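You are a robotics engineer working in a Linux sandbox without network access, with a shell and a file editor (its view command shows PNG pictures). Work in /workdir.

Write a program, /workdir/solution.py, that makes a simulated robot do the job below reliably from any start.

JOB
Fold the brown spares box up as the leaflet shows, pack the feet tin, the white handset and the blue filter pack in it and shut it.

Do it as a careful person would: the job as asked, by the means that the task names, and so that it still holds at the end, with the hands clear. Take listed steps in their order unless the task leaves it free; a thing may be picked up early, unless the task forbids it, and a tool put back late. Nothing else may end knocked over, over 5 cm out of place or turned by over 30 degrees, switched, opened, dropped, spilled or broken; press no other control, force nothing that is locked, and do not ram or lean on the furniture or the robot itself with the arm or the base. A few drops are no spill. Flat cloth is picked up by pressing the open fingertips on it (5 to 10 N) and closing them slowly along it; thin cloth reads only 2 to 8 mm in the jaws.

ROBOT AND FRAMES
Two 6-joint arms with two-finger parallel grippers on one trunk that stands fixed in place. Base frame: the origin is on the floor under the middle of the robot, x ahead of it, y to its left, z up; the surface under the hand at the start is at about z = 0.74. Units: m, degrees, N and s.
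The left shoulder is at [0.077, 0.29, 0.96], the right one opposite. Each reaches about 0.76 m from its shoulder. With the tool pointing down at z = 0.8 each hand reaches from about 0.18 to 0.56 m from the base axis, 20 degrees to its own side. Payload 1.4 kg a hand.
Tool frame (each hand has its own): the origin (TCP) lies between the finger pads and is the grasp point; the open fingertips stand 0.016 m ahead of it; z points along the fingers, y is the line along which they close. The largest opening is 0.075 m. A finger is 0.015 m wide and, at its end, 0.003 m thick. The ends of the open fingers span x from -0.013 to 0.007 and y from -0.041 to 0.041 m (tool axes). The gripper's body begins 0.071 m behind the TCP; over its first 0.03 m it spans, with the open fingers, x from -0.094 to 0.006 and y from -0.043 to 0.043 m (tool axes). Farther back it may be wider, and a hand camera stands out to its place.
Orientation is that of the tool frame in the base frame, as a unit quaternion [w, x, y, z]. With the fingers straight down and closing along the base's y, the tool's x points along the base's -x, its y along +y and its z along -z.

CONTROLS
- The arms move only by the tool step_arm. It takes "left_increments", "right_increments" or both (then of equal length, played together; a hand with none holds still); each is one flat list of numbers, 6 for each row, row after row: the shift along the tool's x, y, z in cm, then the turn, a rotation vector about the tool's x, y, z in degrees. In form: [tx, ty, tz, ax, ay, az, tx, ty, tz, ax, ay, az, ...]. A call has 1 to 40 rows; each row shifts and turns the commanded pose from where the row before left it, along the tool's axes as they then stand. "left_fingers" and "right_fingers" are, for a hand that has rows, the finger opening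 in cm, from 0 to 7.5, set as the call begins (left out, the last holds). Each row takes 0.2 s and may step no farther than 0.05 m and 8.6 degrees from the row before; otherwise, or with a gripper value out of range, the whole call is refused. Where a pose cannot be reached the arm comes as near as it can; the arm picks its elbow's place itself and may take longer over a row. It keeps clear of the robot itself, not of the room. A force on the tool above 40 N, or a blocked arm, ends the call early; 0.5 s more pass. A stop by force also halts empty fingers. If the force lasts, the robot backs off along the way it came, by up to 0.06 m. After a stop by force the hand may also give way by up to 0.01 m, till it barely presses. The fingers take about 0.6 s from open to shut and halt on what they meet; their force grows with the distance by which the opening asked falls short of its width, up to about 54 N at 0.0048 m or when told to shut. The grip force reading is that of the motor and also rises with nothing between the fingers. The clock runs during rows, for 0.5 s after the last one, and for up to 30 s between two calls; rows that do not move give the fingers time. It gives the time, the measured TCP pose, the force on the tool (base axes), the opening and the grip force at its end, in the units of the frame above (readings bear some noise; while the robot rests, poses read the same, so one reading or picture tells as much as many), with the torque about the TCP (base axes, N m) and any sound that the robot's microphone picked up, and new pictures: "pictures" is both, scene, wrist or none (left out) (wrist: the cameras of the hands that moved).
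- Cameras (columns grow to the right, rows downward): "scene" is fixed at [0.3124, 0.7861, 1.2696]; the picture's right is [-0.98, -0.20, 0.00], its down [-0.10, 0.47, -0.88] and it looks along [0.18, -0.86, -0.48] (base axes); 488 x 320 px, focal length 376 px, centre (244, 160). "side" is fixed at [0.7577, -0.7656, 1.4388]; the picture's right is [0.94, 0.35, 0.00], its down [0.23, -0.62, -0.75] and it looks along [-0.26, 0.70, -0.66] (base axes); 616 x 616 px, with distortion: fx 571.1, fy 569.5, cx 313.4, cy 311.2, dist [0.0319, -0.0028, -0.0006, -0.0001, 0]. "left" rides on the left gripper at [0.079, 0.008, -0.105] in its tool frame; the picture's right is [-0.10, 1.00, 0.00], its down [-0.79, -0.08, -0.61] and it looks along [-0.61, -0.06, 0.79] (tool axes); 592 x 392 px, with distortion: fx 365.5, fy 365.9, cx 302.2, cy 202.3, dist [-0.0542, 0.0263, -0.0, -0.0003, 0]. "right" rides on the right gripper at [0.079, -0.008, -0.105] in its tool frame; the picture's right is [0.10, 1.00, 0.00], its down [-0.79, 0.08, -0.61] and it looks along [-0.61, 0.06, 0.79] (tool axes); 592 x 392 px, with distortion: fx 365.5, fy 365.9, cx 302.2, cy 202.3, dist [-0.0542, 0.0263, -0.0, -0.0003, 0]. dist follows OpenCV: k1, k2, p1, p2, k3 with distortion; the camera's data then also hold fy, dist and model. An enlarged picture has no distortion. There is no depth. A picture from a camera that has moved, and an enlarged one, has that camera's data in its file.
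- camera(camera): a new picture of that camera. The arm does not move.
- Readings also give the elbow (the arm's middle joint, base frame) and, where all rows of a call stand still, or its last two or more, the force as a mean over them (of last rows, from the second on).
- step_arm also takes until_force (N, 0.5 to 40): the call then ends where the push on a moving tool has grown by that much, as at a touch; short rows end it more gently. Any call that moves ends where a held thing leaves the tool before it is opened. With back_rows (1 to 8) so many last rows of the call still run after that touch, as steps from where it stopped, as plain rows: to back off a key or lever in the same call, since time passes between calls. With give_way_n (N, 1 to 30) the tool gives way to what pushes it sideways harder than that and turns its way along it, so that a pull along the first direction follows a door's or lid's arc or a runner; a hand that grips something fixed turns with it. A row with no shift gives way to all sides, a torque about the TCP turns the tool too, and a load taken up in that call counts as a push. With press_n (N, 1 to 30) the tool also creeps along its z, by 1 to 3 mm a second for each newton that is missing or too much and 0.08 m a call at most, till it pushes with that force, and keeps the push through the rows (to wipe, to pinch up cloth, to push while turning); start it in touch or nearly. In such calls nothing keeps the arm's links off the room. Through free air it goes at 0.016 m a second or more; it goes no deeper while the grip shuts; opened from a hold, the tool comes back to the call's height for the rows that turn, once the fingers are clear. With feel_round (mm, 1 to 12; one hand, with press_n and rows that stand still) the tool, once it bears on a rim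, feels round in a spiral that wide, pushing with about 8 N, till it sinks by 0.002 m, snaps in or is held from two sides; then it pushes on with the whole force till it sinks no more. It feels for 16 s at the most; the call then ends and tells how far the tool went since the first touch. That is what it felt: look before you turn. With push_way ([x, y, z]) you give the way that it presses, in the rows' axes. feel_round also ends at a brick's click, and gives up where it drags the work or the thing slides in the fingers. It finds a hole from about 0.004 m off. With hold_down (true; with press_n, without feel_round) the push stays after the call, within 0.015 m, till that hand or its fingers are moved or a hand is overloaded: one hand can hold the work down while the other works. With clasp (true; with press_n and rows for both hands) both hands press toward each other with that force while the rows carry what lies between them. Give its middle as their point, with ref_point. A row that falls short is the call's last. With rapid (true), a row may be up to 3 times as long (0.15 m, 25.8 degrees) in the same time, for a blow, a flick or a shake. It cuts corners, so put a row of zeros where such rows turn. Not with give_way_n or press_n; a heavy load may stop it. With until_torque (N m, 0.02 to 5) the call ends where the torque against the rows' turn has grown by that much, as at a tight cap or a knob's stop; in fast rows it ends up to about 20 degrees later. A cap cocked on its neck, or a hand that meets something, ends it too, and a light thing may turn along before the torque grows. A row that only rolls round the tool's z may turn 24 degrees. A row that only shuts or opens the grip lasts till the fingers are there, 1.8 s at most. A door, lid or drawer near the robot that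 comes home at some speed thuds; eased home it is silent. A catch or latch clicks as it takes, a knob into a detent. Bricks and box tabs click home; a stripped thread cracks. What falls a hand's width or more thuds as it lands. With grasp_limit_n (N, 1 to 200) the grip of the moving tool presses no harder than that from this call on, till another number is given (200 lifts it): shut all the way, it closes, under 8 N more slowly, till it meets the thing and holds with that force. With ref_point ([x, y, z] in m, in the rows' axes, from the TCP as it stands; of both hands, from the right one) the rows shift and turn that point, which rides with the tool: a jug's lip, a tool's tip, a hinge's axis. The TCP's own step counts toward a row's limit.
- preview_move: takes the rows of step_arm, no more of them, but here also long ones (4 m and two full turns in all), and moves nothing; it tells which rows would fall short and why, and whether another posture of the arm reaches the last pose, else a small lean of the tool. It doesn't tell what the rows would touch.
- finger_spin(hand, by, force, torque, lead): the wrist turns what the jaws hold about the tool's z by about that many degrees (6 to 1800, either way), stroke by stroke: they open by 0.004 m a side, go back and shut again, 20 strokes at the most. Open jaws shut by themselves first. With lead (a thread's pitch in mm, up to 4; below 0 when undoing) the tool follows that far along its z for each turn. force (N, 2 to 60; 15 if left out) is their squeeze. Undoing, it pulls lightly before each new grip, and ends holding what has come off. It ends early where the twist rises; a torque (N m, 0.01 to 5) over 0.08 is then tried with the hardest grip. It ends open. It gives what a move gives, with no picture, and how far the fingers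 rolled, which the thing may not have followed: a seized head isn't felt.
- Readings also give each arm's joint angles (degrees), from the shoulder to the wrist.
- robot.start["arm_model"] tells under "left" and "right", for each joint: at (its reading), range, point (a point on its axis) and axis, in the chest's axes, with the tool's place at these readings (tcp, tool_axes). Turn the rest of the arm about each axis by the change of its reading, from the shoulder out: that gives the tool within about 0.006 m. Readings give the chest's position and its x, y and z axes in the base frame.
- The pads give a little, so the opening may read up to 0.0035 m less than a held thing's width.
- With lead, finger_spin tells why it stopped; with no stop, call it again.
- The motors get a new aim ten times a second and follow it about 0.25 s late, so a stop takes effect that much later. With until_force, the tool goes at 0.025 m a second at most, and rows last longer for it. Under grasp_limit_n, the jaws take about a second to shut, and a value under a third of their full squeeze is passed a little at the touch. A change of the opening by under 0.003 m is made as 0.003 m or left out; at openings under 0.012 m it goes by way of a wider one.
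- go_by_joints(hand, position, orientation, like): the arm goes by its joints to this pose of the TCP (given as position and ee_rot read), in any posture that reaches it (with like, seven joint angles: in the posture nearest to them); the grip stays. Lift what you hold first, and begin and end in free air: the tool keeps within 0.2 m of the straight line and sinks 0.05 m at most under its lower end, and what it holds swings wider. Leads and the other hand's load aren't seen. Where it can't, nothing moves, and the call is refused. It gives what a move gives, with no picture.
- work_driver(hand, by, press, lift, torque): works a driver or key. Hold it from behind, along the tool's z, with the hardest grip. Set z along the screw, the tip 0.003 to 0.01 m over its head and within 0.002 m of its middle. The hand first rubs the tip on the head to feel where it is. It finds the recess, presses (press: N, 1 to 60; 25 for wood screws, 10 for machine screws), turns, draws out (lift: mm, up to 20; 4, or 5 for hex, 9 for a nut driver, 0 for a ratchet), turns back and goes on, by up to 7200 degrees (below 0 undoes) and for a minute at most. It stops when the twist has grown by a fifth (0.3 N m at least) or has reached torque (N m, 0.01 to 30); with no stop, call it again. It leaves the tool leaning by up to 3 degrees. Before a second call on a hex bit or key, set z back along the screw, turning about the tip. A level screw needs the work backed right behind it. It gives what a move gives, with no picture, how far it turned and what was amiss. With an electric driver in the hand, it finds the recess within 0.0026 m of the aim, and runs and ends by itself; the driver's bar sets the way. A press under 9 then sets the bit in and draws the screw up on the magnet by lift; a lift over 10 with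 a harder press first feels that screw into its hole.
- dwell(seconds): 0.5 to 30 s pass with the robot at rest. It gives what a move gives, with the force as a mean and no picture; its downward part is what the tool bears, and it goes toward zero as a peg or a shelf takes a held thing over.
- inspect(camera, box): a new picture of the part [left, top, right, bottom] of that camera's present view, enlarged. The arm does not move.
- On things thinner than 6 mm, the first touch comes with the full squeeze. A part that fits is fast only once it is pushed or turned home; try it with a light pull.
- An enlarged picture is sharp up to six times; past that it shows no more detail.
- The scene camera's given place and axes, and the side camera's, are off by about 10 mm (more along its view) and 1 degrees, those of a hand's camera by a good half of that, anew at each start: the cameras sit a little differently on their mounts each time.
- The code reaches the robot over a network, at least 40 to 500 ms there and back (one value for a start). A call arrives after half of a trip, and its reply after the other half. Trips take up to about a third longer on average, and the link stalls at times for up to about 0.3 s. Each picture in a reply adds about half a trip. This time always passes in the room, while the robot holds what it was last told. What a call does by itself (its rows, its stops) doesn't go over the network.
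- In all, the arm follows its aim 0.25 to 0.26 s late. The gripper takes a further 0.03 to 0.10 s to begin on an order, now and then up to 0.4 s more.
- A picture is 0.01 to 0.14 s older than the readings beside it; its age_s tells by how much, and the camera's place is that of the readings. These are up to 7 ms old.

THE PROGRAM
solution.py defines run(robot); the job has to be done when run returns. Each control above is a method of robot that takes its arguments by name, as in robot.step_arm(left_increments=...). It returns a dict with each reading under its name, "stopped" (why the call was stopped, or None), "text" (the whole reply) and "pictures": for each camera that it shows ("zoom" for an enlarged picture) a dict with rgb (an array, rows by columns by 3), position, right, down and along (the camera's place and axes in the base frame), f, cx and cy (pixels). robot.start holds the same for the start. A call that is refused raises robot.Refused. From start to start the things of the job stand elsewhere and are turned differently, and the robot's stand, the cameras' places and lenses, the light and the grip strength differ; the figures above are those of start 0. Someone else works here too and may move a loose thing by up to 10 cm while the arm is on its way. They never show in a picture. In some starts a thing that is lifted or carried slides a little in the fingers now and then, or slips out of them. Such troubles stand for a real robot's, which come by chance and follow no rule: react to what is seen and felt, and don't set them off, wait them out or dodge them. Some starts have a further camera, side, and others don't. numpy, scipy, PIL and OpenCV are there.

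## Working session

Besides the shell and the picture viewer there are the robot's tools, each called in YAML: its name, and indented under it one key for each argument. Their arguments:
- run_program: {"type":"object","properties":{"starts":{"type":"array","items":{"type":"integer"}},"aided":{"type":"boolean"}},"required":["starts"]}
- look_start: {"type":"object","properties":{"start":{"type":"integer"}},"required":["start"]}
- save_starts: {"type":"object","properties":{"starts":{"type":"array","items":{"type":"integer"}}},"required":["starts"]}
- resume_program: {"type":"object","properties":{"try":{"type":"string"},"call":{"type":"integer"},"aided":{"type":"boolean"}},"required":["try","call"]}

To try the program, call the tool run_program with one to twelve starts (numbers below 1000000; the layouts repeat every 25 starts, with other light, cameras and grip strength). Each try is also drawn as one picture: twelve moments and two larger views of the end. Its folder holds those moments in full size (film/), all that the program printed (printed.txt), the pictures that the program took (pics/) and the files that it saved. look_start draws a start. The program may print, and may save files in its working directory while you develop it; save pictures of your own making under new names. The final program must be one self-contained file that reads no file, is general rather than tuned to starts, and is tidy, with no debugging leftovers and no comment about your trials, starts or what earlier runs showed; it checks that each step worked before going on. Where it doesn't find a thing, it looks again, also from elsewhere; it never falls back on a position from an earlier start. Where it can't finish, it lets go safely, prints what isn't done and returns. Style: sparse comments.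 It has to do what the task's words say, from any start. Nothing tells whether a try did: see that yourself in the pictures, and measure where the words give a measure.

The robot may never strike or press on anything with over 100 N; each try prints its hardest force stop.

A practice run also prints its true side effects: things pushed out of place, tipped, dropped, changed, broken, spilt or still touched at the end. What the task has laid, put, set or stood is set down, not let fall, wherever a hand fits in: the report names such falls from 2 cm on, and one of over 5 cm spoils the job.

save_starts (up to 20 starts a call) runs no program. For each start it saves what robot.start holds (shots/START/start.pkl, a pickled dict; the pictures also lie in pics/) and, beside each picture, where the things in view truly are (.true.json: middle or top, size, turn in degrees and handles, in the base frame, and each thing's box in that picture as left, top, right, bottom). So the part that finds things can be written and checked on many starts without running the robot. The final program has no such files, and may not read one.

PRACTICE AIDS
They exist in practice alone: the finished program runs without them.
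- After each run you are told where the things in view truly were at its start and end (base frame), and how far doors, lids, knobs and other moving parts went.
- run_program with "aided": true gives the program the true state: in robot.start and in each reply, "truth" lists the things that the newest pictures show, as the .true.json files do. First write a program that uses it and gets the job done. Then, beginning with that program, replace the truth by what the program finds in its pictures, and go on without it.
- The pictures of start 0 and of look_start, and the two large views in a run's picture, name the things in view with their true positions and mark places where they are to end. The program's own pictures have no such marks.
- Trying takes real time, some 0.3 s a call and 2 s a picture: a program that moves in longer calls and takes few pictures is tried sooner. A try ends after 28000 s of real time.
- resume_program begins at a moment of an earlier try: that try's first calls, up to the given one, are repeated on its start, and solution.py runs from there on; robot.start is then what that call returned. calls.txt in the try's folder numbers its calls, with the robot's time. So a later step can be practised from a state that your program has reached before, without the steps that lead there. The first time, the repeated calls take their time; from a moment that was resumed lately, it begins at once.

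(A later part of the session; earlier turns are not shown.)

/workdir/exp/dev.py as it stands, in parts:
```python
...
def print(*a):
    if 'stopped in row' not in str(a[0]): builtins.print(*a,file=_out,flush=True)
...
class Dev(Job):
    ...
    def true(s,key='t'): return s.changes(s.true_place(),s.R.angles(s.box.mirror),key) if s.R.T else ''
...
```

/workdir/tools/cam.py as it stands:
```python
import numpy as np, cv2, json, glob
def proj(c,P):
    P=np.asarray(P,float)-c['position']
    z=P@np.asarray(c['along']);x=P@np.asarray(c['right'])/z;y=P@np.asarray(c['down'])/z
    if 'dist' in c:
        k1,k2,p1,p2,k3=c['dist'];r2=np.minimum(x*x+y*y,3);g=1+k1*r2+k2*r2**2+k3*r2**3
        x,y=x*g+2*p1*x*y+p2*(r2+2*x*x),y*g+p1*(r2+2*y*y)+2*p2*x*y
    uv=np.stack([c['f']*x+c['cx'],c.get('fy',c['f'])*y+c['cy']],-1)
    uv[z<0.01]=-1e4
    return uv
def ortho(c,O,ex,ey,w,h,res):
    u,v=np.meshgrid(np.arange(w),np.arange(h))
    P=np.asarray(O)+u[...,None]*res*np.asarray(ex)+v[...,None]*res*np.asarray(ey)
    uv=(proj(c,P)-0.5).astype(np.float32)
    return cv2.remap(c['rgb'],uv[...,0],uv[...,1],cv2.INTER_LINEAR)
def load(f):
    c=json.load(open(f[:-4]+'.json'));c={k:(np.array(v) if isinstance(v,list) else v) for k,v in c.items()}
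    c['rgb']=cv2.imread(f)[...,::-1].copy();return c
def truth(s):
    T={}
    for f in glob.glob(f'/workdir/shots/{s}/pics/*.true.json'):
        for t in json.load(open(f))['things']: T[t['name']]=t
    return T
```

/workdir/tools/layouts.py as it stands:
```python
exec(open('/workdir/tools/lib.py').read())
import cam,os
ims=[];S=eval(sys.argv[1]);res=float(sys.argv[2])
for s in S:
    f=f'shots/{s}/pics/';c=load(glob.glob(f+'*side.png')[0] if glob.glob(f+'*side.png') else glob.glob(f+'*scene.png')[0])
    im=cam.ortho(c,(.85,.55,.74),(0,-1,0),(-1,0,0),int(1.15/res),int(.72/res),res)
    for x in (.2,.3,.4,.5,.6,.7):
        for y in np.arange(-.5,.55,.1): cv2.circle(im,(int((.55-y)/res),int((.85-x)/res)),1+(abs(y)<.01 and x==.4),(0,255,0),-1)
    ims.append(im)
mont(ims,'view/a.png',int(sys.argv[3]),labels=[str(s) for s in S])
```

```bash
cd /workdir; cat exp/dev.py exp/b1.py tools/build.sh tools/calls.py tools/resume.py tools/lib.py tools/show.py
```

```text
import zlib, pickle, traceback, builtins, time
_out=open('out.txt','w');T0=time.time()
def print(*a):
    if 'stopped in row' not in str(a[0]): builtins.print(*a,file=_out,flush=True)
np.set_printoptions(precision=1, suppress=True, linewidth=200)
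def short(n): return n if isinstance(n,str) else n[0][0]+'NF'[n[1]<0]+('' if len(n)<3 else 'bf'[n[2]<0])
def true_name(n,m):
    if isinstance(n,str): return {'front':'front wall','ridge':'wall top','inner':'inner wall','back':'back wall','lid':'lid','flap':'lid flap'}.get(n)
    w='right' if n[1]*m>0 else 'left'
    return {'side':w+' side','wing':w+' lid wing','ear':w+(' back ear' if n[-1]>0 else ' front ear')}.get(n[0])
class Log:
    def __init__(s,robot):
        s._r=robot; s.start=robot.start; s.Refused=robot.Refused; s.T={}; s.fresh=set(); s.log=[('start',{},s.strip(robot.start))]; s.old={}; s.npic=0
    def strip(s,r):
        s.T.update({t['name']:t for t in r.get('truth',[])})
        if 'truth' in r: s.fresh={t['name'] for t in r['truth']}
        return {k:v for k,v in r.items() if k!='pictures'}
    def __getattr__(s,n):
        def f(**k):
            if time.time()-T0>60*opt('LIMIT',70): raise Failed('REAL TIME LIMIT')
            r=getattr(s._r,n)(**k); s.log.append((n,k,s.strip(r)))
            if r.get('heard'): print('   heard',r['heard'])
            if r.get('stopped'): print('   STOP',[(x.name,x.lineno) for x in traceback.extract_stack() if x.name in {**vars(Folder),**vars(Mover)} or x.name in('withdraw','clear','views_from')][:1],'+%d'%(len(s.log)-1),r['stopped'].split(':',1)[-1][:52])
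            return r
        return f
    def angles(s,m): return {n:s.T[k]['now'] for n in PANELS if (k:='brown spares box '+str(true_name(n,m))) in s.T}
    def place(s):
        T=s.T;b=T['brown spares box'];y=np.radians(b['yaw']);R2=rot(2,y)[:2,:2];M=[[1,0,0],[0,1,0],[0,0,.057]];r=[0,0,0]
        for n,p in (('right side',(.0865,0)),('left side',(-.0865,0)),('back wall',(0,.0865)),('front wall',(0,-.0865))):
            if 'brown spares box '+n in s.fresh:
                d=R2@p;M+=[[1,0,-d[1]],[0,1,d[0]]];r+=list(vec(*T['brown spares box '+n]['pivot'][:2])-b['centre'][:2]-d)
        return np.r_[b['centre'][:2],y+np.pi/2]+np.linalg.lstsq(M,r,rcond=None)[0]
def pl(p): return '%.0f,%.0f,%.1f'%(p[0]*1000,p[1]*1000,wrap(np.degrees(p[2])))
def opt(k,d=None): return globals().get(k,d)
def tp(p): return '-' if p is None else '%.0f,%.0f,%.0f'%(p[0]*1000,p[1]*1000,wrap(p[2]))
class Dev(Job):
    def __init__(s,robot):
        s.R=Log(robot);super().__init__(s.R);s.marks={};s.n0=0;s.old={};s.looks=[];s.shots=[];s.tf=(vec(0,0,0),vec(0,0,0));s.busy=''
        if opt('SIM'):
            s.arms.cal={h:np.r_[np.zeros(17),-1,-1] for h in HANDS};SAG[:]=0;PLAY[:]=1e-5;DROOP[:]=0
            def find(t,*a): t.place=s.true_thing(t);return True
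            Thing.find=find;Box.agreement=lambda *a:1;Table.update=lambda *a:0
        if opt('STATE'):
            m=pickle.loads(zlib.decompress(STATE));s.n0=m['call'];s.arms.__dict__.update(m['arms']);s.R.T=m['T'];s.box.__dict__.update(m['box']);s.__dict__.update(m['job'])
            for t,p in zip(s.things,m['things']): t.place=p
            s.make_table(*m['table'])
    def make_table(s,edge,top,cloth):
        t=s.table=Table.__new__(Table);t.points=level_grid(t.LOW,t.HIGH,t.CELL,TABLE);t.edge=edge
        if top is None: top=t.points[...,0]>edge;cloth=top&False;t.off_cloth=1+0.*top;t.heaps=np.zeros((0,3))
        t.inland=t.CELL*signed_distance(~top);t.cloth=cloth;t.update([],False)
    def n(s): return s.n0+len(s.R.log)-1
    def mark(s,name,say=True):
        s.marks[name]=zlib.compress(pickle.dumps(dict(call=s.n(),T=s.R.T,arms={k:v for k,v in s.arms.__dict__.items() if k not in('robot','reading')},box=s.box.__dict__,
            things=[t.place for t in s.things],table=(s.table.edge,s.table.inland>0,s.table.cloth),
            job={k:v for k,v in s.__dict__.items() if k not in('R','arms','box','marks','n0','old','looks','shots','things','tin','table')})))
        if say: pickle.dump(s.marks,open('marks.pkl','wb'));print('==',name,s.n(),'%.0fmin'%((time.time()-T0)/60))
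    def mine(s,p):
        a,b=s.tf;return np.r_[b[:2]+rot(2,b[2]-a[2])[:2,:2]@(p[:2]-a[:2]),p[2]+b[2]-a[2]]
    def true_place(s): return s.mine(s.R.place())
    def true_thing(s,t):
        if t.name in s.R.T: d=s.R.T[t.name];p=s.mine(vec(*d['centre'][:2],np.radians(d['yaw']+90*(not t.round))));return p*(1,1,180/np.pi)
    def changes(s,place,angles,key):
        d={'at':pl(place),**{short(n):str(round(a)) for n,a in angles.items()}};o=s.old.get(key,{});s.old[key]=d
        return ' '.join(f'{k}={v}' for k,v in d.items() if o.get(k,'0')!=v)
    def true(s,key='t'): return s.changes(s.true_place(),s.R.angles(s.box.mirror),key) if s.R.T else ''
    def adopt(s): s.box.place=s.true_place();s.box.angles.update(s.R.angles(s.box.mirror))
    def views_from(s,poses):
        if opt('SIM'): s.arms.travel(poses,fingers=75,rest=2);return []
        V=super().views_from(poses)
        for v in V: v.n=s.n();s.shots.append(dict(n=s.n(),hand=v.hand,way=v.way,i=len(s.R.log)-1))
        return V
    def say_things(s):
        o=[]
        for t in s.things:
            T=s.true_thing(t);last=s.old.get(t.name)
            if t.place is not None and (last is None or np.hypot(*(t.place-last)[:2])>.008):
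                s.old[t.name]=t.place.copy();o.append(t.name.split()[-1][:4]+'='+tp(t.place)+('' if T is None or np.hypot(*(T-t.place)[:2])<.005 else '!'+tp(T)))
        return ' '.join(o)
    def survey(s):
        if opt('SIM'):
            s.box.mirror=1 if np.sin(s.R.place()[2])<0 else -1;s.adopt();s.make_table(opt('EDGE',.2),None,None);[t.find() for t in s.things];return
        V=super().survey()
        if s.R.T: s.tf=(s.R.place(),s.box.place.copy())
        print('found',pl(s.box.place),'agree %.2f'%s.box.agreement(V),pl(s.tf[0]),'edge %.3f'%s.table.edge,s.say_things())
        return V
    def locate(s,t):
        super().locate(t);x=s.say_things()
        if x: print(s.n(),x)
    def attempt(s,what,step,*v):
        s.mark(s.n(),False);s.busy=str(s.n())+' '+(step.__name__ if step.__name__[0]!='<' else what.split()[0])
        if step==s.slide: s.busy+=' '+pl(v[0])+('' if v[1] is None else ' PIN '+tp(v[1]))
        super().attempt(what,step,*v)
    def look(s,creases=(),hoped=None):
        before=(s.box.place.copy(),dict(s.box.angles));k=len(s.shots)
        if opt('SIM') or opt('TRUTH'): s.box.follow=lambda *a:s.adopt()
        try: V=super().look(creases,hoped)
        finally:
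            s.box.__dict__.pop('follow',0)
            s.looks.append(dict(n=s.n(),shots=s.shots[k:],creases=creases,hoped=hoped,before=before,after=(s.box.place.copy(),dict(s.box.angles)),true=(s.true_place(),s.R.angles(s.box.mirror)) if s.R.T else None,fresh=s.R.fresh,cal=dict(s.arms.cal),mirror=s.box.mirror))
        off=''
        if s.R.T:
            d=s.box.place-s.true_place();d[2]=np.radians(wrap(np.degrees(d[2])));A=s.R.angles(s.box.mirror);o=s.old.get('off',{})
            bad={n:a for n,a in A.items() if abs(a-s.box.angles[n])>4};s.old['off']=bad
            off=' '.join([f'!at{pl(d)}']*bool(np.hypot(*d[:2])>.003 or abs(d[2])>.02)+[f'!{short(n)}={a:.0f}' for n,a in bad.items() if abs(a-o.get(n,999))>3 or n in creases])
        g=s.box.agreement(V)
        print(s.busy,'>',s.changes(s.box.place,s.box.angles,'v'),off,s.say_things(),'' if g>.85 and len(V)<5 else 'agree %.2f/%d'%(g,len(V)));s.true()
        if opt('SIM') and opt('SNAP'): SIM.snap(at=(0,.05,.03),fl=560,size=(330,250))
        return V
    def plan(s,stages,least=-10,**r):
        c=choose(s.arms,s.table.heaps,stages,r,s.rng);f=[x.name for x in traceback.extract_stack() if not x.name.startswith(('plan','<'))][-1]
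        if opt('VERBOSE') or c.room<8: print('  plan',f,*[f'{k}={v:.2g}' if isinstance(v,float) and abs(v)<1 else f'{k}={v:.0f}' if isinstance(v,float) else v for k,v in vars(c).items() if isinstance(v,(float,str,int)) and (opt('VERBOSE') or not k.startswith('hold'))])
        if c.room<least: raise Cramped('no room')
        return c
    def go(s,hand,*poses,**k):
        super().go(hand,*poses,**k);f=[x for x in traceback.extract_stack() if x.name in opt('TRACE',())]
        if f: B=s.box.frame;print(' ',s.n(),f[0].name[:5],hand[0],B.local(s.arms.pose(hand)[0]).round(),'w%.0f'%s.arms.opening(hand),np.round(s.arms.reading[hand+'_force']@B.axes),s.true())
def run(robot):
    J=Dev(robot);t=time.process_time();t0=time.strftime('%H:%M')
    try: body(J)
    except Failed as e: print('FAILED',e)
    except Exception: print(''.join(l+'\n' for l in traceback.format_exc().splitlines() if l.startswith('  File') or not l.startswith(' '))[-400:])
    finally:
        pickle.dump(J.marks,open('marks.pkl','wb'));pickle.dump(J.R.log,open('log.pkl','wb'));pickle.dump(dict(shots=J.shots,looks=J.looks,balances=J.balances,cal=J.arms.cal,tf=J.tf),open('looks.pkl','wb'));print('end',t0,time.strftime('%H:%M'),J.n(),'cpu %.0f'%(time.process_time()-t),J.true('e'))
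def body(J):
    steps=dict(survey=J.survey,sides=J.fold_sides,ears=J.fold_ears,front=J.fold_front,creased=J.crease_lid,packed=J.pack_all,shut=J.close)
    names=list(steps);a,_,b=opt('STEPS','-').partition('-')
    for n in names[names.index(a or 'survey'):names.index(b or ('shut' if _ else a))+1]: steps[n]();J.mark(n)
#!/bin/bash
cd /workdir; cat src/[0-8]*.py exp/dev.py - > solution.py; python3 -m py_compile solution.py
exec(open('/workdir/tools/lib.py').read())
# calls.py run a b [panel names]: tips in the box frame as then believed
R=Run(sys.argv[1]);a,b=map(int,sys.argv[2:4]);l=[l for l in R.looks if l['n']>a][0];B=box_frame(*l['before'][0],l['mirror']);n0=R.shots[0]['n']-R.shots[0]['i'];A=R.arms;A.cal=l['cal'];T={}
for i,(n,k,r) in enumerate(R.log):
    T.update({t['name'][17:]:t for t in r.get('truth',[]) if t['name'].startswith('brown')})
    if n!='step_arm' or not a<=i+n0<=b: continue
    A.reading=r;o=[]
    for h in HANDS:
        if h+'_increments' in k:
            A.way[h]=np.zeros(6);p,M=A.pose(h);z=M[:,2]@B.axes
            o.append('%s %s ln%.0f,%.0f w%.1f%s g%.0f F%s'%(h[0],','.join('%.1f'%v for v in B.local(p)),*np.degrees(np.arctan2(z[:2],-z[2])),A.opening(h),'(%.0f)'%(10*k[h+'_fingers']) if h+'_fingers' in k else '',r[h+'_finger_force'],','.join('%.0f'%v for v in r[h+'_force']@B.axes)))
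    print(i+n0,*o,*['%.0f'%T[x]['now'] for x in sys.argv[4:]],r.get('heard') or '')
import sys,glob,pickle,zlib
n=sys.argv[1].replace('.','_start');d=sorted(glob.glob('/workdir/runs/'+n+'*'*('_' not in n)))[-1];k=sys.argv[2]
m=pickle.load(open(d+'/marks.pkl','rb'))[int(k) if k.isdigit() else k]
print('STATE=',repr(m));print(d.split('/')[-1],'call',pickle.loads(zlib.decompress(m))['call'],file=sys.stderr)
import sys,glob,pickle,json
sys.path.insert(0,'/workdir/tools')
for _f in sorted(glob.glob('/workdir/src/[0-8]*.py')): exec(compile(open(_f).read(),_f,'exec'))
np.set_printoptions(precision=2,suppress=True,linewidth=200)
from mont import mont
from cam import load,truth
def q2R(q): return Rotation.from_quat([q[1],q[2],q[3],q[0]]).as_matrix()
def rdir(n): n=str(n).replace('.','_start');return sorted(glob.glob('/workdir/runs/'+n+'*'*('_' not in n)))[-1]
def getlog(n): return pickle.load(open(rdir(n)+'/log.pkl','rb'))
def rpose(r,h): R=q2R(r[h+'_ee_rot']);return np.array(r[h+'_position'])+R@TIP,R
class FakeArms(Arms):
    def __init__(s,cal): s.cal=dict(cal);s.way={};s.goal={h:None for h in HANDS}
class Run:
    """a finished try: R.view(shot), R.looks, R.survey()"""
    def __init__(s,n):
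        s.dir=rdir(n);s.__dict__.update(pickle.load(open(s.dir+'/looks.pkl','rb')));s.log=getlog(n);s.arms=FakeArms(s.cal);s.file={}
        import zlib;m=[pickle.loads(zlib.decompress(x)) for x in list(pickle.load(open(s.dir+'/marks.pkl','rb')).values())[:1]];s.edge=m[0]['table'][0] if m and 'table' in m[0] else None
        for h in HANDS:
            F=sorted(glob.glob(s.dir+f'/pics/*_{h}.png'),key=lambda f:int(f.split('/')[-1].split('_')[0]));S=[x for x in s.shots if x['hand']==h]
            for x,f in zip(S,F[len(F)-len(S):]): s.file[x['n'],h]=f
    def view(s,x,bal=True):
        s.arms.reading=s.log[x['i']][2];s.arms.way[x['hand']]=x['way'];c=load(s.file[x['n'],x['hand']]);v=View(s.arms,x['hand'],c);v.rgb=c['rgb']
        if bal: v.balance(*s.balances[v.hand])
        if bal and s.edge: v.mind_floor(s.edge)
        return v
    def survey(s): return [s.view(x) for x in s.shots[:2*len(SURVEY)]]
def overlay(v,box,k=2,col=(0,255,0),im=None):
    im=cv2.resize(v.rgb,None,fx=k,fy=k,interpolation=cv2.INTER_CUBIC) if im is None else im
    P,_,o,i=Shape(box.angles).outline(box.frame.local(v.place()[0]))
    for p in v.pixels(box.frame.world(P[o|i])): cv2.circle(im,tuple(np.clip((p+.5)*k,-9,9999).astype(int).tolist()),0 if k<2 else 1,col,-1)
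    return im
exec(open('/workdir/tools/lib.py').read())
# show.py run scale call call ... : looks with believed (green) and true (blue) outline
R=Run(sys.argv[1]);k=float(sys.argv[2]);ims=[];L=[]
for n in sys.argv[3:]:
    n,_,w=n.partition(':');l=[l for l in R.looks if l['n']>int(n)][0];R.arms.cal=dict(l['cal'])
    for i,x in enumerate(l['shots']):
        if w and str(i) not in w: continue
        v=R.view(x);b=Box();b.mirror=l['mirror'];b.place,b.angles=l['after'];ims.append(overlay(v,b,k));L.append('%d %s %.2f'%(x['n'],x['hand'],b.agreement([v])))
mont(ims,'view/a.png',min(len(ims),int(2.7/k)),1,L)
```

```bash
cd /workdir; export OMP_NUM_THREADS=1; tail -32 runs/057_start6/out.txt | cut -c1-200; python3 tools/calls.py 057.6 1478 1530 | cut -c1-150
```

```text
1146 folding > at=398,117,-91.3 flap=36   
== creased 1175
1179 fetch >   tin=430,141,74 
1206 fetch >   hand=388,74,-2 
  plan carry right lean=-32 tilt=-6 0 0 along=2 0 room=-48
   STOP [('draw_in', 1307)] +1243  the force on the tool passed its limit at 40 N (the
1235 fetch >    
  plan carry right lean=-31 tilt=-6 0 0 along=1 0 room=-48
1256 fetch > at=399,117,-91.3  pack=531,-309,130!735,-309,130 
1312 pack=736,-308,130
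  plan carry right lean=-32 tilt=-6 0 0 along=1 0 room=-48
1312 fetch >   pack=533,-308,130!735,-309,130 
1368 pack=738,-308,130
  plan carry right lean=-33 tilt=-6 0 0 along=0.98 0 room=-49
1368 fetch > at=398,117,-91.3  pack=522,-308,130!735,-309,130 
1424 pack=738,-308,130
  plan carry right lean=-32 tilt=-6 0 0 along=1 0 room=-48
1424 fetch >   pack=522,-308,130!735,-309,130 
1480 pack=738,-308,130
  plan carry right lean=-32 tilt=-6 0 0 along=1 0 room=-48
1480 fetch > at=399,117,-91.3  pack=522,-308,130!735,-309,130 
1536 pack=736,-308,130
  plan carry right lean=-32 tilt=-6 0 0 along=1 0 room=-49
1536 fetch > at=398,118,-91.3  pack=533,-308,130!735,-309,130 
1592 pack=738,-308,130
  plan carry right lean=-32 tilt=-6 0 0 along=1 0 room=-49
1592 fetch >   pack=522,-308,130!736,-309,130 
1648 pack=738,-307,130
  plan carry right lean=-33 tilt=-6 0 0 along=0.98 0 room=-48
1648 fetch >   pack=522,-307,130!736,-309,130 
FAILED packing the blue filter pack
end 21:05 21:49 1662 cpu 131 at=398,118,-91.2 front=89 ridge=87 inner=92 flap=36 sN=89 wN=88 eNf=90 eNb=90 sF=89 wF=86 eFf=90 eFb=92
1478 r 75.8,565.4,193.4 ln-0,0 w74.8(75) g0 F-2,-0,1 
1480 r 3.0,286.0,190.2 ln1,0 w74.8(75) g0 F3,1,-2 
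1482 r -346.2,418.7,104.8 ln-49,-1 w0.0(0) g36 F6,1,-0 
1484 r -341.4,419.4,22.1 ln-48,-0 w0.0 g37 F-1,0,-0 
1486 r -351.9,419.8,16.4 ln-51,-0 w0.0 g37 F5,0,6 
1488 r -119.2,423.6,2.1 ln-46,-0 w0.0 g37 F-4,-1,1 
1490 r -135.0,422.8,121.0 ln-50,-1 w0.0 g37 F-0,-0,-2 
1492 l -1.9,-133.7,193.3 ln-0,0 w75.0(75) g0 F3,-0,-2 r 49.0,178.7,189.0 ln0,0 w75.0(75) g0 F3,2,-2 
1494 l 46.7,-218.7,191.4 ln0,-0 w75.0(75) g0 F-1,-0,1 r 21.6,339.2,189.3 ln-0,1 w75.0(75) g0 F-2,-1,0 
1496 r -80.3,426.7,137.0 ln0,1 w75.0(75) g0 F5,-1,-1 
1498 l -140.7,-121.9,168.5 ln-12,1 w75.0(75) g0 F6,-0,-2 
1500 l -135.6,-286.5,166.5 ln-13,-3 w75.0(75) g0 F2,1,-0 
1502 l 99.1,-274.4,194.4 ln0,0 w75.0(75) g0 F-3,-1,0 
1504 l 50.8,-19.6,192.8 ln0,0 w75.0(75) g0 F3,-1,-0 
1506 l 74.9,-231.6,190.5 ln0,0 w75.0 g0 F-2,-0,1 
1508 r -147.5,347.1,175.9 ln-12,-2 w75.0(75) g0 F3,1,-1 
1510 r -152.1,515.8,163.6 ln-13,3 w75.0(75) g0 F-5,1,0 
1512 r 77.6,511.7,194.7 ln-0,1 w75.0(75) g0 F-2,0,1 
1514 r 42.5,252.1,187.8 ln0,0 w75.0(75) g0 F3,0,-1 
1516 r -91.4,392.3,137.5 ln0,1 w75.0(75) g0 F5,1,-2 
1518 r 57.1,467.0,189.9 ln0,1 w75.0 g0 F-1,-0,1 
1520 l -161.3,-169.8,171.0 ln-13,2 w75.0(75) g0 F5,-1,-2 
1522 l -142.4,-341.4,173.7 ln-15,-4 w75.0(75) g0 F2,1,-1 
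1524 l 99.8,-326.9,193.4 ln0,0 w75.0(75) g0 F-1,-1,0 
1526 l 7.9,-53.0,193.2 ln0,0 w75.0(75) g0 F3,-0,-2 
1528 l 78.6,-233.3,192.3 ln1,0 w75.0 g0 F-3,-0,1 
1530 r -171.1,397.0,168.8 ln-14,-2 w75.0(75) g0 F5,1,-2 
```

```bash
cd /workdir; export OMP_NUM_THREADS=1; tail -32 runs/057_start9/out.txt | cut -c1-200; python3 tools/layouts.py | cut -c1-200
```

```text
1208 fetch > at=392,107,-89.4  tin=419,130,27 
  plan carry left lean=39 tilt=6 0 180 along=5 180 room=-47
1235 fetch >   hand=531,226,-90 
1253 fetch > at=392,106,-89.4  hand=394,64,-180 
  plan carry right lean=40 tilt=-6 0 180 along=-5 0 room=-45
1282 fetch > at=392,107,-89.4  pack=528,-243,18!728,-388,-163 agree 0.83/4
1318 pack=736,-384,18!728,-388,-163
  plan carry right lean=40 tilt=-6 0 180 along=-5 0 room=-50
1318 fetch >   pack=520,-240,18!728,-388,-163 
1354 pack=735,-385,18!728,-388,-163
  plan carry right lean=40 tilt=-6 0 180 along=-5 0 room=-49
1354 fetch >   pack=519,-241,18!728,-388,-163 
1390 pack=734,-385,18!728,-388,-163
  plan carry right lean=40 tilt=-6 0 180 along=-5 0 room=-47
1390 fetch > at=391,107,-89.2  pack=518,-241,18!728,-388,-163 
1426 pack=735,-385,18!728,-388,-163
  plan carry right lean=40 tilt=-6 0 180 along=-5 0 room=-49
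1426 fetch > at=392,106,-89.3  pack=519,-241,18!729,-389,-162 
1462 pack=735,-385,18!729,-389,-162
  plan carry right lean=40 tilt=-6 0 180 along=-5 0 room=-49
1462 fetch > at=392,107,-89.3  pack=519,-241,18!729,-389,-162 agree 0.83/4
1498 pack=732,-385,18!729,-389,-162
  plan carry right lean=40 tilt=-6 0 180 along=-5 0 room=-45
1498 fetch >   pack=528,-241,18!729,-389,-162 
1534 pack=736,-386,18!729,-389,-162
  plan carry right lean=40 tilt=-6 0 180 along=-5 0 room=-51
1534 fetch >   pack=520,-242,18!729,-390,-162 
1570 pack=736,-386,18!729,-390,-162
  plan carry right lean=40 tilt=-6 0 180 along=-5 0 room=-51
1570 fetch > at=388,157,-101.3  tin=421,173,18 hand=381,115,168 pack=520,-242,18!729,-390,-162 agree 0.98/8
FAILED packing the blue filter pack
end 21:05 21:46 1588 cpu 128 at=388,158,-101.5 front=89 ridge=87 inner=92 flap=34 sN=90 wN=87 eNf=90 eNb=91 sF=89 wF=84 eFf=90 eFb=86Traceback (most recent call last):
  File "/workdir/tools/layouts.py", line 3, in <module>
    ims=[];S=eval(sys.argv[1]);res=float(sys.argv[2])
                  ~~~~~~~~^^^
IndexError: list index out of range
```

```bash
cd /workdir; cat tools/layouts.py tools/map.py; cat runs/057_start2/out.txt | cut -c1-160 | head -40; for s in 0 6 10 17; do echo "-- $s"; grep -n -i "slide\|found\|park" runs/057_start$s/out.txt | cut -c1-140 | head -12; done
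```

```text
exec(open('/workdir/tools/lib.py').read())
import cam,os
ims=[];S=eval(sys.argv[1]);res=float(sys.argv[2])
for s in S:
    f=f'shots/{s}/pics/';c=load(glob.glob(f+'*side.png')[0] if glob.glob(f+'*side.png') else glob.glob(f+'*scene.png')[0])
    im=cam.ortho(c,(.85,.55,.74),(0,-1,0),(-1,0,0),int(1.15/res),int(.72/res),res)
    for x in (.2,.3,.4,.5,.6,.7):
        for y in np.arange(-.5,.55,.1): cv2.circle(im,(int((.55-y)/res),int((.85-x)/res)),1+(abs(y)<.01 and x==.4),(0,255,0),-1)
    ims.append(im)
mont(ims,'view/a.png',int(sys.argv[3]),labels=[str(s) for s in S])
exec(open('/workdir/tools/lib.py').read())
ims=[]
for n in sys.argv[1:]:
    R=Run(n);V=R.survey();T=Table(V);b=Box();b.place=R.tf[1] if R.tf[1].any() else R.looks[0]['before'][0];b.mirror=1 if np.sin(b.place[2])<0 else -1
    P=level_grid((.45,-.3),(.85,.1),.001,TABLE+.004)
    rgb=mosaic(V,P,lambda v,p,_:v.sample(np.float32(v.rgb),v.pixels(p)).transpose(2,0,1))[0].transpose(1,2,0).astype(np.uint8).copy()
    c=mosaic(V,P,lambda v,p,_:v.sample(v.cloth,v.pixels(p)))[0]
    sh=Shape(b.angles);ob=T.off(*[b.frame.world(sh.rim([k])[0]) for k in PANELS])
    for m,col in ((T.at(T.cloth,P),(0,255,0)),(c>.5,(255,255,0)),(T.at(ob,P)<0,(0,0,255))): cv2.drawContours(rgb,cv2.findContours(np.uint8(m),1,1)[0],-1,col,1)
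    ims.append(rgb[::-1,::-1].copy());print(n,'gap %.3f'%T.at(T.off_cloth,b.rim()).min(),(T.cloth&(ob<-.004)).sum())
mont(ims,'view/a.png',min(4,len(ims)),1,sys.argv[1:])
found 484,-100,-63.1 agree 0.99 486,-96,-63.0 edge 0.271 tin=345,264,154 hand=560,228,44 pack=678,-520,120
== survey 28
28 slide 434,-70,-68.9 PIN 661,-179,1 > at=467,-82,-65.8   
54 slide 417,-52,-71.5 PIN 643,-173,1 > at=463,-76,-66.7   agree 0.99/8
84 slide 413,-46,-72.5 PIN 640,-170,1 > at=442,-57,-68.5   
110 slide 392,-67,-77.1 PIN 613,-155,1 > at=416,-65,-72.6   
136 slide 366,-55,-81.2 PIN 583,-110,1 > at=400,-55,-72.0   
162 slide 360,-25,-77.7 PIN 571,-107,1 > at=401,-40,-76.8   
188 slide 361,-20,-85.4 PIN 565,-101,1 > at=399,-35,-78.2   
214 slide 369,-5,-83.9 PIN 562,-104,1 > at=395,-21,-80.5   
240 slide 365,9,-86.2 PIN 556,-98,1 > at=395,-13,-82.9   
266 slide 365,7,-91.5 PIN 550,-86,1 > at=396,-9,-84.6   
292 raising > at=396,-7,-83.8 sF=14   
319 slide 376,23,-89.5 PIN 550,-92,1 > at=393,5,-87.0   
345 slide 363,35,-89.9 PIN 541,-89,1 > at=389,13,-88.9   
373 park > at=390,12,-89.0  tin=345,312,153 
396 park > at=390,13,-89.0  hand=521,291,0 
417 slide 370,43,-94.7 PIN 535,-86,1 > at=388,21,-91.8   
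443 slide 378,51,-97.6 PIN 529,-80,1 > at=391,30,-95.7   
470 slide 371,60,-98.6 PIN 526,-77,1 > at=389,40,-97.3   
497 slide 369,70,-100.2 PIN 520,-74,1 > at=388,45,-98.8   
524 slide 368,75,-101.7 PIN 514,-83,1 > at=387,50,-100.0   
551 slide 367,80,-102.9 PIN 511,-74,1 > at=386,56,-101.8   
578 raising > at=385,57,-101.7 sF=23 !sF=32  
making room: there is no free place for the feet tin
609 park >    
making room: there is no free place for the feet tin
617 park >    
making room: there is no free place for the feet tin
625 park >    
making room: there is no free place for the feet tin
633 park > at=385,56,-101.7   
637 slide 365,86,-110.3 PIN 505,-68,1 > at=377,74,-104.4   
making room: there is no free place for the feet tin
668 park >    
making room: there is no free place for the feet tin
676 park >    
680 slide 367,84,-110.1 PIN 490,-62,1 > at=376,79,-105.7   
making room: there is no free place for the feet tin
711 park >    
-- 0
1:found 462,-46,-67.7 agree 0.99 451,-47,-68.0 edge 0.283 tin=408,306,130 hand=652,61,-153 pack=675,-427,112
3:28 slide 412,-16,-76.3 PIN 655,-164,1 > at=433,-20,-66.8   
4:52 slide 393,10,-75.4 PIN 643,-167,1 > at=399,9,-68.8   
5:78 slide 398,84,-90.0 > at=389,78,-84.4   
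24:448 slide 398,60,-90.0 > at=394,63,-87.6   
25:466 park >   tin=408,330,132 
38:833 slide 386,100,-90.0 > at=386,97,-89.7   
41:901 slide 414,100,-88.0 > at=414,100,-87.0   
-- 6
1:found 422,74,-78.0 agree 0.99 431,81,-77.4 edge 0.265 tin=400,345,27 hand=612,254,-60 pack=736,-309,132
3:28 slide 398,100,-90.0 > at=397,98,-85.8   
8:158 slide 426,100,-90.0 > at=421,102,-87.9   
23:502 park >   tin=402,370,27 
-- 10
1:found 328,-69,96.9 agree 0.99 336,-61,98.0 edge 0.136 tin=223,354,50 hand=416,318,-120 pack=630,-334,168
3:28 slide 278,-99,94.0 PIN 478,-71,1 > at=323,-91,106.9   agree 0.99/8
4:59 slide 273,-101,98.3 PIN 475,-80,1 > at=298,-99,106.8   
8:171 slide 366,-140,96.0 > at=350,-132,108.0   
9:185 slide 390,-152,102.2 PIN 340,-344,1 > at=357,-133,106.9   
10:   STOP [('slide', 1292)] +217  the force on the tool passed its limit at 40 N (the
11:211 slide 377,-133,104.1 PIN 346,-344,1 >    
12:228 slide 387,-133,101.2 PIN 343,-344,1 > at=385,-129,105.5   
13:254 slide 395,-119,105.5 PIN 361,-341,1 > at=391,-121,104.3   
14:280 slide 386,-100,90.0 > at=385,-97,93.2   
23:404 slide 394,-119,95.0 PIN 541,-101,1 > at=401,-110,97.5   
24:431 slide 398,-100,90.0 > at=398,-95,91.6   
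-- 17
1:found 324,26,-78.5 agree 0.99 323,26,-78.4 edge 0.175 tin=288,269,80 hand=472,334,-21 pack=716,-307,38
3:32 park > at=324,26,-78.4  tin=303,365,78 
4:53 slide 386,108,-90.0 > at=369,99,-86.4   
8:156 slide 394,100,-92.0 > at=378,101,-88.1   
13:232 slide 386,100,-90.0 > at=386,99,-89.0   
30:578 park > at=382,111,-89.1  hand=474,359,-21 
37:769 slide 394,100,-92.0 > at=389,105,-90.6   
45:976 slide 372,95,-93.4 PIN 526,-110,1 > at=374,98,-90.0   
```

```bash
cd /workdir; cat > /tmp/far.py <<'E'
import json,glob,numpy as np
for s in range(25):
    T={}
    for f in glob.glob(f'shots/{s}/pics/*.true.json'):
        d=json.load(open(f)); d=d if isinstance(d,list) else d.get('things',d)
        for t in d: T[t['name']]=t
    if s==0: print([ (k,v.get('size')) for k,v in T.items() if not k.startswith('brown')])
    o=[]
    for n in ('feet tin','white handset','blue filter pack'):
        if n not in T: o.append('-');continue
        c=np.array(T[n]['centre'][:2]);v=c-(.06,.3*np.sign(c[1]));th=(T[n]['yaw']+90-np.degrees(np.arctan2(v[1],v[0]))+90)%180-90
        o.append('%4.0f,%4.0f r%3.0f th%3.0f'%(*(1000*c),1000*np.hypot(*v),th))
    print('%2d'%s,' | '.join(o),' ',[(k[:12],np.round(np.array(v['centre'][:2])*1000).astype(int).tolist()) for k,v in T.items() if 'leaf' in k])
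E
python3 /tmp/far.py
```

```text
[('feet tin', [0.055, 0.055, 0.024]), ('white handset', [0.038, 0.115, 0.017]), ('blue filter pack', [0.045, 0.07, 0.02])]
 0  399, 304 r339 th 40 |  643,  59 r631 th 49 |  663,-431 r617 th-56   []
 1  393, 348 r336 th-69 |  449, 454 r418 th-18 |  602,-309 r542 th 89   []
 2  347, 265 r289 th 71 |  562, 229 r507 th 51 |  683,-515 r659 th-40   []
 3  461, 286 r401 th-51 |  391, 383 r341 th -6 |  599,-431 r555 th  6   []
 4  429, 456 r401 th-32 |  567, 338 r508 th 80 |  561,-250 r503 th-77   []
 5  530, 306 r470 th 86 |  319, 347 r263 th-16 |  645,-396 r593 th  9   []
 6  407, 351 r351 th-71 |  618, 263 r559 th-56 |  748,-300 r688 th-49   []
 7  560, 257 r502 th -1 |  553, 370 r498 th 46 |  742,-308 r682 th 80   []
 8  414, 321 r355 th 59 |  571, 379 r517 th-34 |  682,-334 r623 th-36   []
 9  587, 355 r530 th-77 |  657, 123 r623 th-72 |  747,-378 r691 th 24   []
10  223, 359 r173 th-59 |  418, 329 r359 th 56 |  644,-320 r584 th -9   []
11  630, 345 r572 th 24 |  409, 289 r349 th  4 |  684,-303 r624 th-90   []
12  498, 509 r485 th 47 |  340, 431 r309 th-16 |  656,-238 r599 th 59   []
13  374, 392 r327 th-73 |  548, 425 r504 th 43 |  617,-231 r561 th 49   []
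14  351, 437 r322 th 52 |  591, 382 r537 th  9 |  663,-333 r604 th-13   []
15  398, 290 r338 th-15 |  517, 375 r463 th  1 |  634,-351 r576 th 58   []
16  449, 451 r417 th 35 |  700, 175 r652 th-37 |  681,-163 r636 th-58   []
17  288, 267 r230 th -3 |  469, 334 r410 th-25 |  714,-306 r654 th 38   []
18  372, 309 r312 th-34 |  515, 287 r455 th-38 |  622,-298 r562 th-78   []
19  391, 432 r356 th 55 |  526, 434 r485 th 48 |  663,-268 r604 th-24   []
20  254, 312 r194 th-71 |  418, 247 r362 th -2 |  630,-354 r573 th-44   []
21  342, 509 r351 th-71 |  505, 494 r485 th -7 |  751,-213 r696 th 90   []
22  353, 431 r321 th-14 |  540, 379 r486 th 10 |  514,-229 r460 th-15   []
23  488, 383 r436 th-21 |  489, 286 r429 th 12 |  727,-289 r667 th-65   []
24  326, 359 r272 th 63 |  479, 388 r428 th-79 |  741,-340 r682 th 41   []
```

```bash
cd /workdir; export OMP_NUM_THREADS=1; python3 tools/layouts.py "[0,2,6,8,10,16,19,20]" 0.003 4
```

```text
(no output)
```

View /workdir/view/a.png

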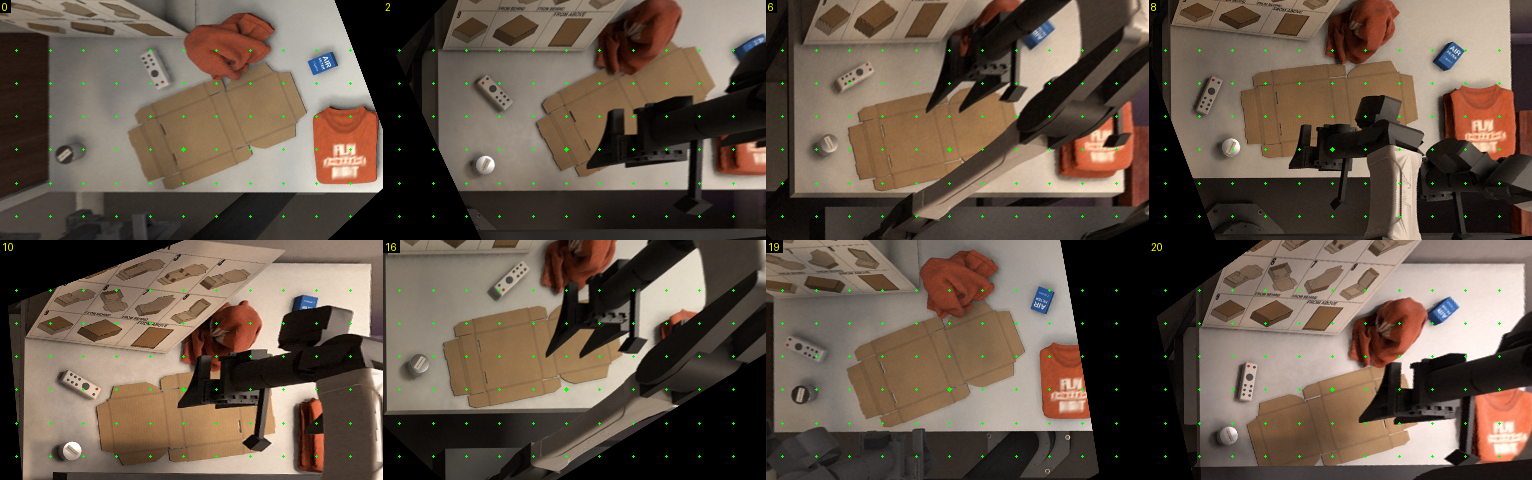

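```bash
cd /workdir; ls runs/057_start2/pics | grep png | sed -n 26,60p | tr '\n' ' '; ls runs/057_start2/film | head -20; sed -n 28,60p runs/057_start2/calls.txt | cut -c1-170; cat tools/mont.py; python3 tools/calls.py 057.0 28 76 | cut -c1-120; python3 tools/calls.py 057.10 28 84 | cut -c1-120
```

```text
029_right.png 032_left.png 032_right.png 034_left.png 034_right.png 065_left.png 065_right.png 067_left.png 067_right.png 096_left.png 096_right.png 099_left.png 099_right.png 1000_left.png 1002_left.png 1002_right.png 1004_left.png 1004_right.png 1008_left.png 1011_left.png 1011_right.png 1013_left.png 1013_right.png 1017_left.png 1019_left.png 1019_right.png 101_left.png 101_right.png 1021_left.png 1021_right.png 1025_left.png 1027_left.png 1027_right.png 1029_left.png 1029_right.png 00_0s.png
01_80s.png
02_169s.png
03_328s.png
04_621s.png
05_850s.png
06_1165s.png
07_1593s.png
08_2172s.png
09_2537s.png
10_2962s.png
11_3336s.png
28 46.9 s step_arm
29 56.8 s preview_move
30 59.5 s step_arm
31 59.8 s preview_move
32 63.3 s step_arm
33 63.5 s preview_move
34 65.3 s step_arm
35 65.5 s preview_move
36 67.0 s step_arm
37 67.2 s preview_move
38 68.5 s step_arm
39 68.7 s preview_move
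40 72.7 s step_arm
41 72.9 s preview_move
42 74.2 s step_arm
43 74.4 s preview_move
44 76.7 s step_arm
45 76.9 s preview_move
46 79.8 s step_arm
47 80.0 s preview_move
48 82.1 s step_arm
49 83.2 s step_arm
50 84.8 s step_arm
51 85.1 s preview_move
52 88.2 s step_arm
53 88.7 s preview_move
54 91.0 s step_arm
55 92.5 s preview_move
56 95.3 s step_arm
57 95.5 s preview_move
58 98.4 s step_arm
59 98.6 s preview_move
60 100.3 s step_arm
import sys
from PIL import Image, ImageDraw
def mont(files,out,cols,scale=1.0,labels=None):
    ims=[Image.open(f).convert('RGB') if isinstance(f,str) else Image.fromarray(f) for f in files]
    w=int(max(i.width for i in ims)*scale);h=int(max(i.height for i in ims)*scale)
    rows=(len(ims)+cols-1)//cols
    M=Image.new('RGB',(w*cols,h*rows))
    for k,i in enumerate(ims):
        i=i.resize((int(i.width*scale),int(i.height*scale)),Image.LANCZOS)
        d=ImageDraw.Draw(i); t=labels[k] if labels else (files[k][-30:] if isinstance(files[k],str) else str(k))
        d.rectangle([0,0,6*len(t)+4,12],fill=(0,0,0)); d.text((2,1),t,fill=(255,255,0))
        M.paste(i,((k%cols)*w,(k//cols)*h))
    M.save(out)
if __name__=='__main__':
    mont(sys.argv[4:],sys.argv[1],int(sys.argv[2]),float(sys.argv[3]))
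28 l 24.3,-344.7,209.6 ln-0,-1 w75.1(75) g0 F0,-0,-2 r 174.5,241.6,212.1 ln-5,2 w75.1(75) g0 F-0,-1,-2 
30 r -185.4,197.8,101.7 ln-35,7 w0.0(0) g41 F6,1,-0 
32 r -187.3,196.9,15.5 ln-35,7 w0.0 g41 F-1,0,1 
34 r -192.3,196.5,8.6 ln-36,7 w0.0 g41 F0,-1,4 
36 r -190.7,197.5,6.7 ln-36,7 w0.0 g41 F1,-0,2 
38 l 0.0,14.0,89.8 ln-4,1 w59.9(60) g0 F4,-4,-1 
40 l 2.5,11.1,10.9 ln-4,-0 w59.9 g0 F-1,-0,1 
42 l 0.1,14.6,0.2 ln-5,1 w59.9 g0 F-1,1,12 
44 l 33.5,-30.8,2.0 ln-5,2 w59.9 g0 F-5,5,9 
46 l 33.2,-29.1,103.7 ln-5,2 w59.9 g0 F-1,-0,-1 
47 r -191.2,197.6,6.0 ln-36,7 w0.0 g42 F0,1,-0 
48 r -179.8,194.3,101.7 ln-37,7 w0.0 g42 F1,0,-1 
50 l -39.1,-125.8,187.0 ln0,-0 w75.1(75) g0 F0,0,-2 r 95.0,159.3,191.8 ln-0,0 w75.1(75) g0 F-3,0,1 
52 l -18.6,-220.5,191.2 ln0,0 w75.1(75) g0 F-2,2,1 r 120.3,317.9,190.9 ln0,0 w75.1(75) g0 F-4,2,1 
54 l -9.1,-383.8,190.0 ln0,-0 w75.1 g0 F-1,0,1 
56 r -173.7,196.2,103.7 ln-32,3 w0.0(0) g42 F5,-0,-1 
58 r -172.3,195.1,11.1 ln-32,4 w0.0 g42 F-0,1,0 
60 r -177.3,195.3,5.1 ln-33,4 w0.0 g42 F0,0,2 
62 r -175.5,196.9,3.6 ln-33,4 w0.0 g42 F-1,-0,2 
64 l 16.4,24.7,90.6 ln-2,0 w59.9(60) g0 F2,-5,-1 
66 l 19.8,20.0,11.3 ln-2,-1 w59.9 g0 F-1,0,1 
68 l 17.5,21.6,0.2 ln-2,-1 w59.9 g0 F-1,-0,13 
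70 l 49.2,-23.7,1.9 ln-2,0 w59.7 g0 F-4,4,8 
72 l 46.8,-20.2,103.9 ln-2,1 w59.9 g0 F-1,0,-2 
73 r -176.6,196.9,3.2 ln-33,4 w0.0 g42 F-0,0,2 
74 r -166.1,194.4,99.8 ln-34,4 w0.0 g42 F0,1,-1 
76 l -27.4,-156.8,191.2 ln-0,0 w75.1(75) g0 F-2,2,-0 r 107.4,128.8,190.2 ln-0,0 w74.8(75) g0 F-3,-0,0 
28 l -40.9,377.4,205.4 ln0,-5 w75.0(75) g0 F0,-0,-2 r 19.3,-218.3,205.4 ln3,-2 w75.0(75) g0 F-0,-1,-1 
30 l -77.3,441.6,189.2 ln0,0 w75.0 g0 F1,-0,-1 
32 r -191.4,9.0,102.0 ln-11,-1 w0.0(0) g41 F3,-2,0 
34 r -188.9,9.3,15.7 ln-10,-1 w0.0 g41 F-0,-0,3 
36 r -193.4,11.4,7.1 ln-11,-1 w0.0 g40 F-1,0,2 
38 r -191.5,9.6,5.4 ln-11,-1 w0.0 g41 F-1,1,2 
40 l -40.5,155.3,94.1 ln0,-0 w60.1(60) g0 F1,3,-0 
42 l -35.8,158.7,10.9 ln1,0 w60.1 g0 F-0,0,0 
44 l -40.1,155.9,0.9 ln0,-0 w60.1 g0 F-2,1,12 
46 l 11.4,126.6,2.5 ln2,-1 w60.1 g0 F-4,0,6 
48 l 6.2,125.7,104.4 ln1,-2 w60.1 g0 F0,-1,-2 
49 r -190.8,10.1,4.9 ln-11,-1 w0.0 g41 F1,-1,2 
50 r -188.7,11.1,99.6 ln-12,-0 w0.0 g41 F-1,-1,-0 
51 r -184.0,-64.5,106.8 ln-12,-1 w0.0 g41 F-4,1,0 
53 l -31.9,176.2,191.6 ln1,-1 w75.0(75) g0 F2,2,-1 r -71.0,-139.5,191.1 ln0,-0 w75.0(75) g0 F-3,1,1 
55 l -66.1,332.3,191.9 ln-0,-0 w75.0(75) g0 F-2,-1,0 r -20.7,-221.4,190.5 ln-0,-0 w75.0(75) g0 F-1,1,1 
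57 l -57.8,187.8,190.2 ln0,-0 w75.0(75) g0 F2,3,-2 r -42.7,-133.8,191.7 ln0,0 w75.0(75) g0 F3,-1,-1 
59 l -93.8,338.4,189.9 ln-0,0 w75.0(75) g0 F-3,-0,0 r 0.2,-202.1,190.3 ln-0,-0 w75.0(75) g0 F-2,-0,0 
61 l -79.1,442.1,188.7 ln-0,0 w75.0 g0 F-3,-1,0 
63 r -190.0,0.9,101.9 ln-2,-4 w0.0(0) g37 F4,-1,-0 
65 r -186.0,-0.4,16.7 ln-1,-4 w0.0 g36 F0,0,2 
67 r -190.5,1.5,7.3 ln-2,-4 w0.0 g37 F0,-0,2 
69 r -187.5,-0.8,4.8 ln-1,-4 w0.0 g37 F-1,1,3 
71 l -17.4,143.8,94.7 ln0,-1 w60.1(60) g0 F1,2,-1 
73 l -14.6,146.8,13.5 ln1,0 w60.1 g0 F-0,-0,0 
75 l -16.4,144.3,0.5 ln0,-0 w60.1 g0 F-1,2,11 
77 l 14.1,139.0,1.8 ln1,-1 w60.3 g2 F-5,1,9 
79 l 8.3,139.0,104.6 ln0,-1 w60.1 g0 F0,0,-2 
80 r -187.5,-0.4,5.1 ln-1,-4 w0.0 g37 F-1,-1,2 
81 r -187.5,0.9,98.4 ln-2,-4 w0.0 g37 F0,0,-2 
82 r -181.8,-73.5,103.5 ln-1,-4 w0.0 g37 F-4,1,-0 
84 l -35.9,174.2,189.9 ln0,-0 w75.0(75) g0 F1,-0,-2 r -70.6,-144.7,191.9 ln0,-0 w75.0(75) g0 F-3,0,0 
```

```bash
cd /workdir; P=runs/057_start2/pics; python3 tools/mont.py view/a.png 3 0.8 $P/013_right.png $P/032_right.png $P/065_right.png $P/096_right.png $(ls $P/*_right.png | sort -t/ -k4 -n | sed -n '21p;23p'); ls $P/*_right.png | sort -t/ -k4 -n | head -30 | cut -d/ -f4 | tr '\n' ' '; python3 - <<'E'
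import pickle
L=pickle.load(open('/workdir/runs/057_start0/log.pkl','rb'))
print({t['name'] for n,k,r in L for t in r.get('truth',[])})
E
ls runs/057_start2; cat runs/057_start2/printed.txt | head -5
```

```text
000_right.png 004_right.png 007_right.png 009_right.png 012_right.png 014_right.png 017_right.png 019_right.png 022_right.png 024_right.png 027_right.png 029_right.png 032_right.png 034_right.png 065_right.png 067_right.png 096_right.png 099_right.png 101_right.png 103_right.png 131_right.png 133_right.png 160_right.png 163_right.png 189_right.png 192_right.png 218_right.png 220_right.png 246_right.png 248_right.png {'folded orange t-shirt', 'brown spares box back wall', 'brown spares box front wall', 'brown spares box left side', 'brown spares box lid flap', 'brown spares box left back ear', 'brown spares box wall top', 'brown spares box right lid wing', 'feet tin', 'leaflet', 'orange t-shirt', 'brown spares box', 'brown spares box right back ear', 'brown spares box right front ear', 'brown spares box inner wall', 'brown spares box inside', 'brown spares box left lid wing', 'blue filter pack', 'brown spares box lid', 'brown spares box left front ear', 'brown spares box right side', 'white handset'}
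calls.txt
film
film.png
marks.pkl
out.txt
pics
printed.txt
solution.pyTraceback (most recent call last):
  File "/workdir/tools/mont.py", line 15, in <module>
    mont(sys.argv[4:],sys.argv[1],int(sys.argv[2]),float(sys.argv[3]))
    ~~~~^^^^^^^^^^^^^^^^^^^^^^^^^^^^^^^^^^^^^^^^^^^^^^^^^^^^^^^^^^^^^^
  File "/workdir/tools/mont.py", line 4, in mont
    ims=[Image.open(f).convert('RGB') if isinstance(f,str) else Image.fromarray(f) for f in files]
         ~~~~~~~~~~^^^
    fp = builtins.open(filename, "rb")
FileNotFoundError: [Errno 2] No such file or directory: 'runs/057_start2/pics/013_right.png'
```

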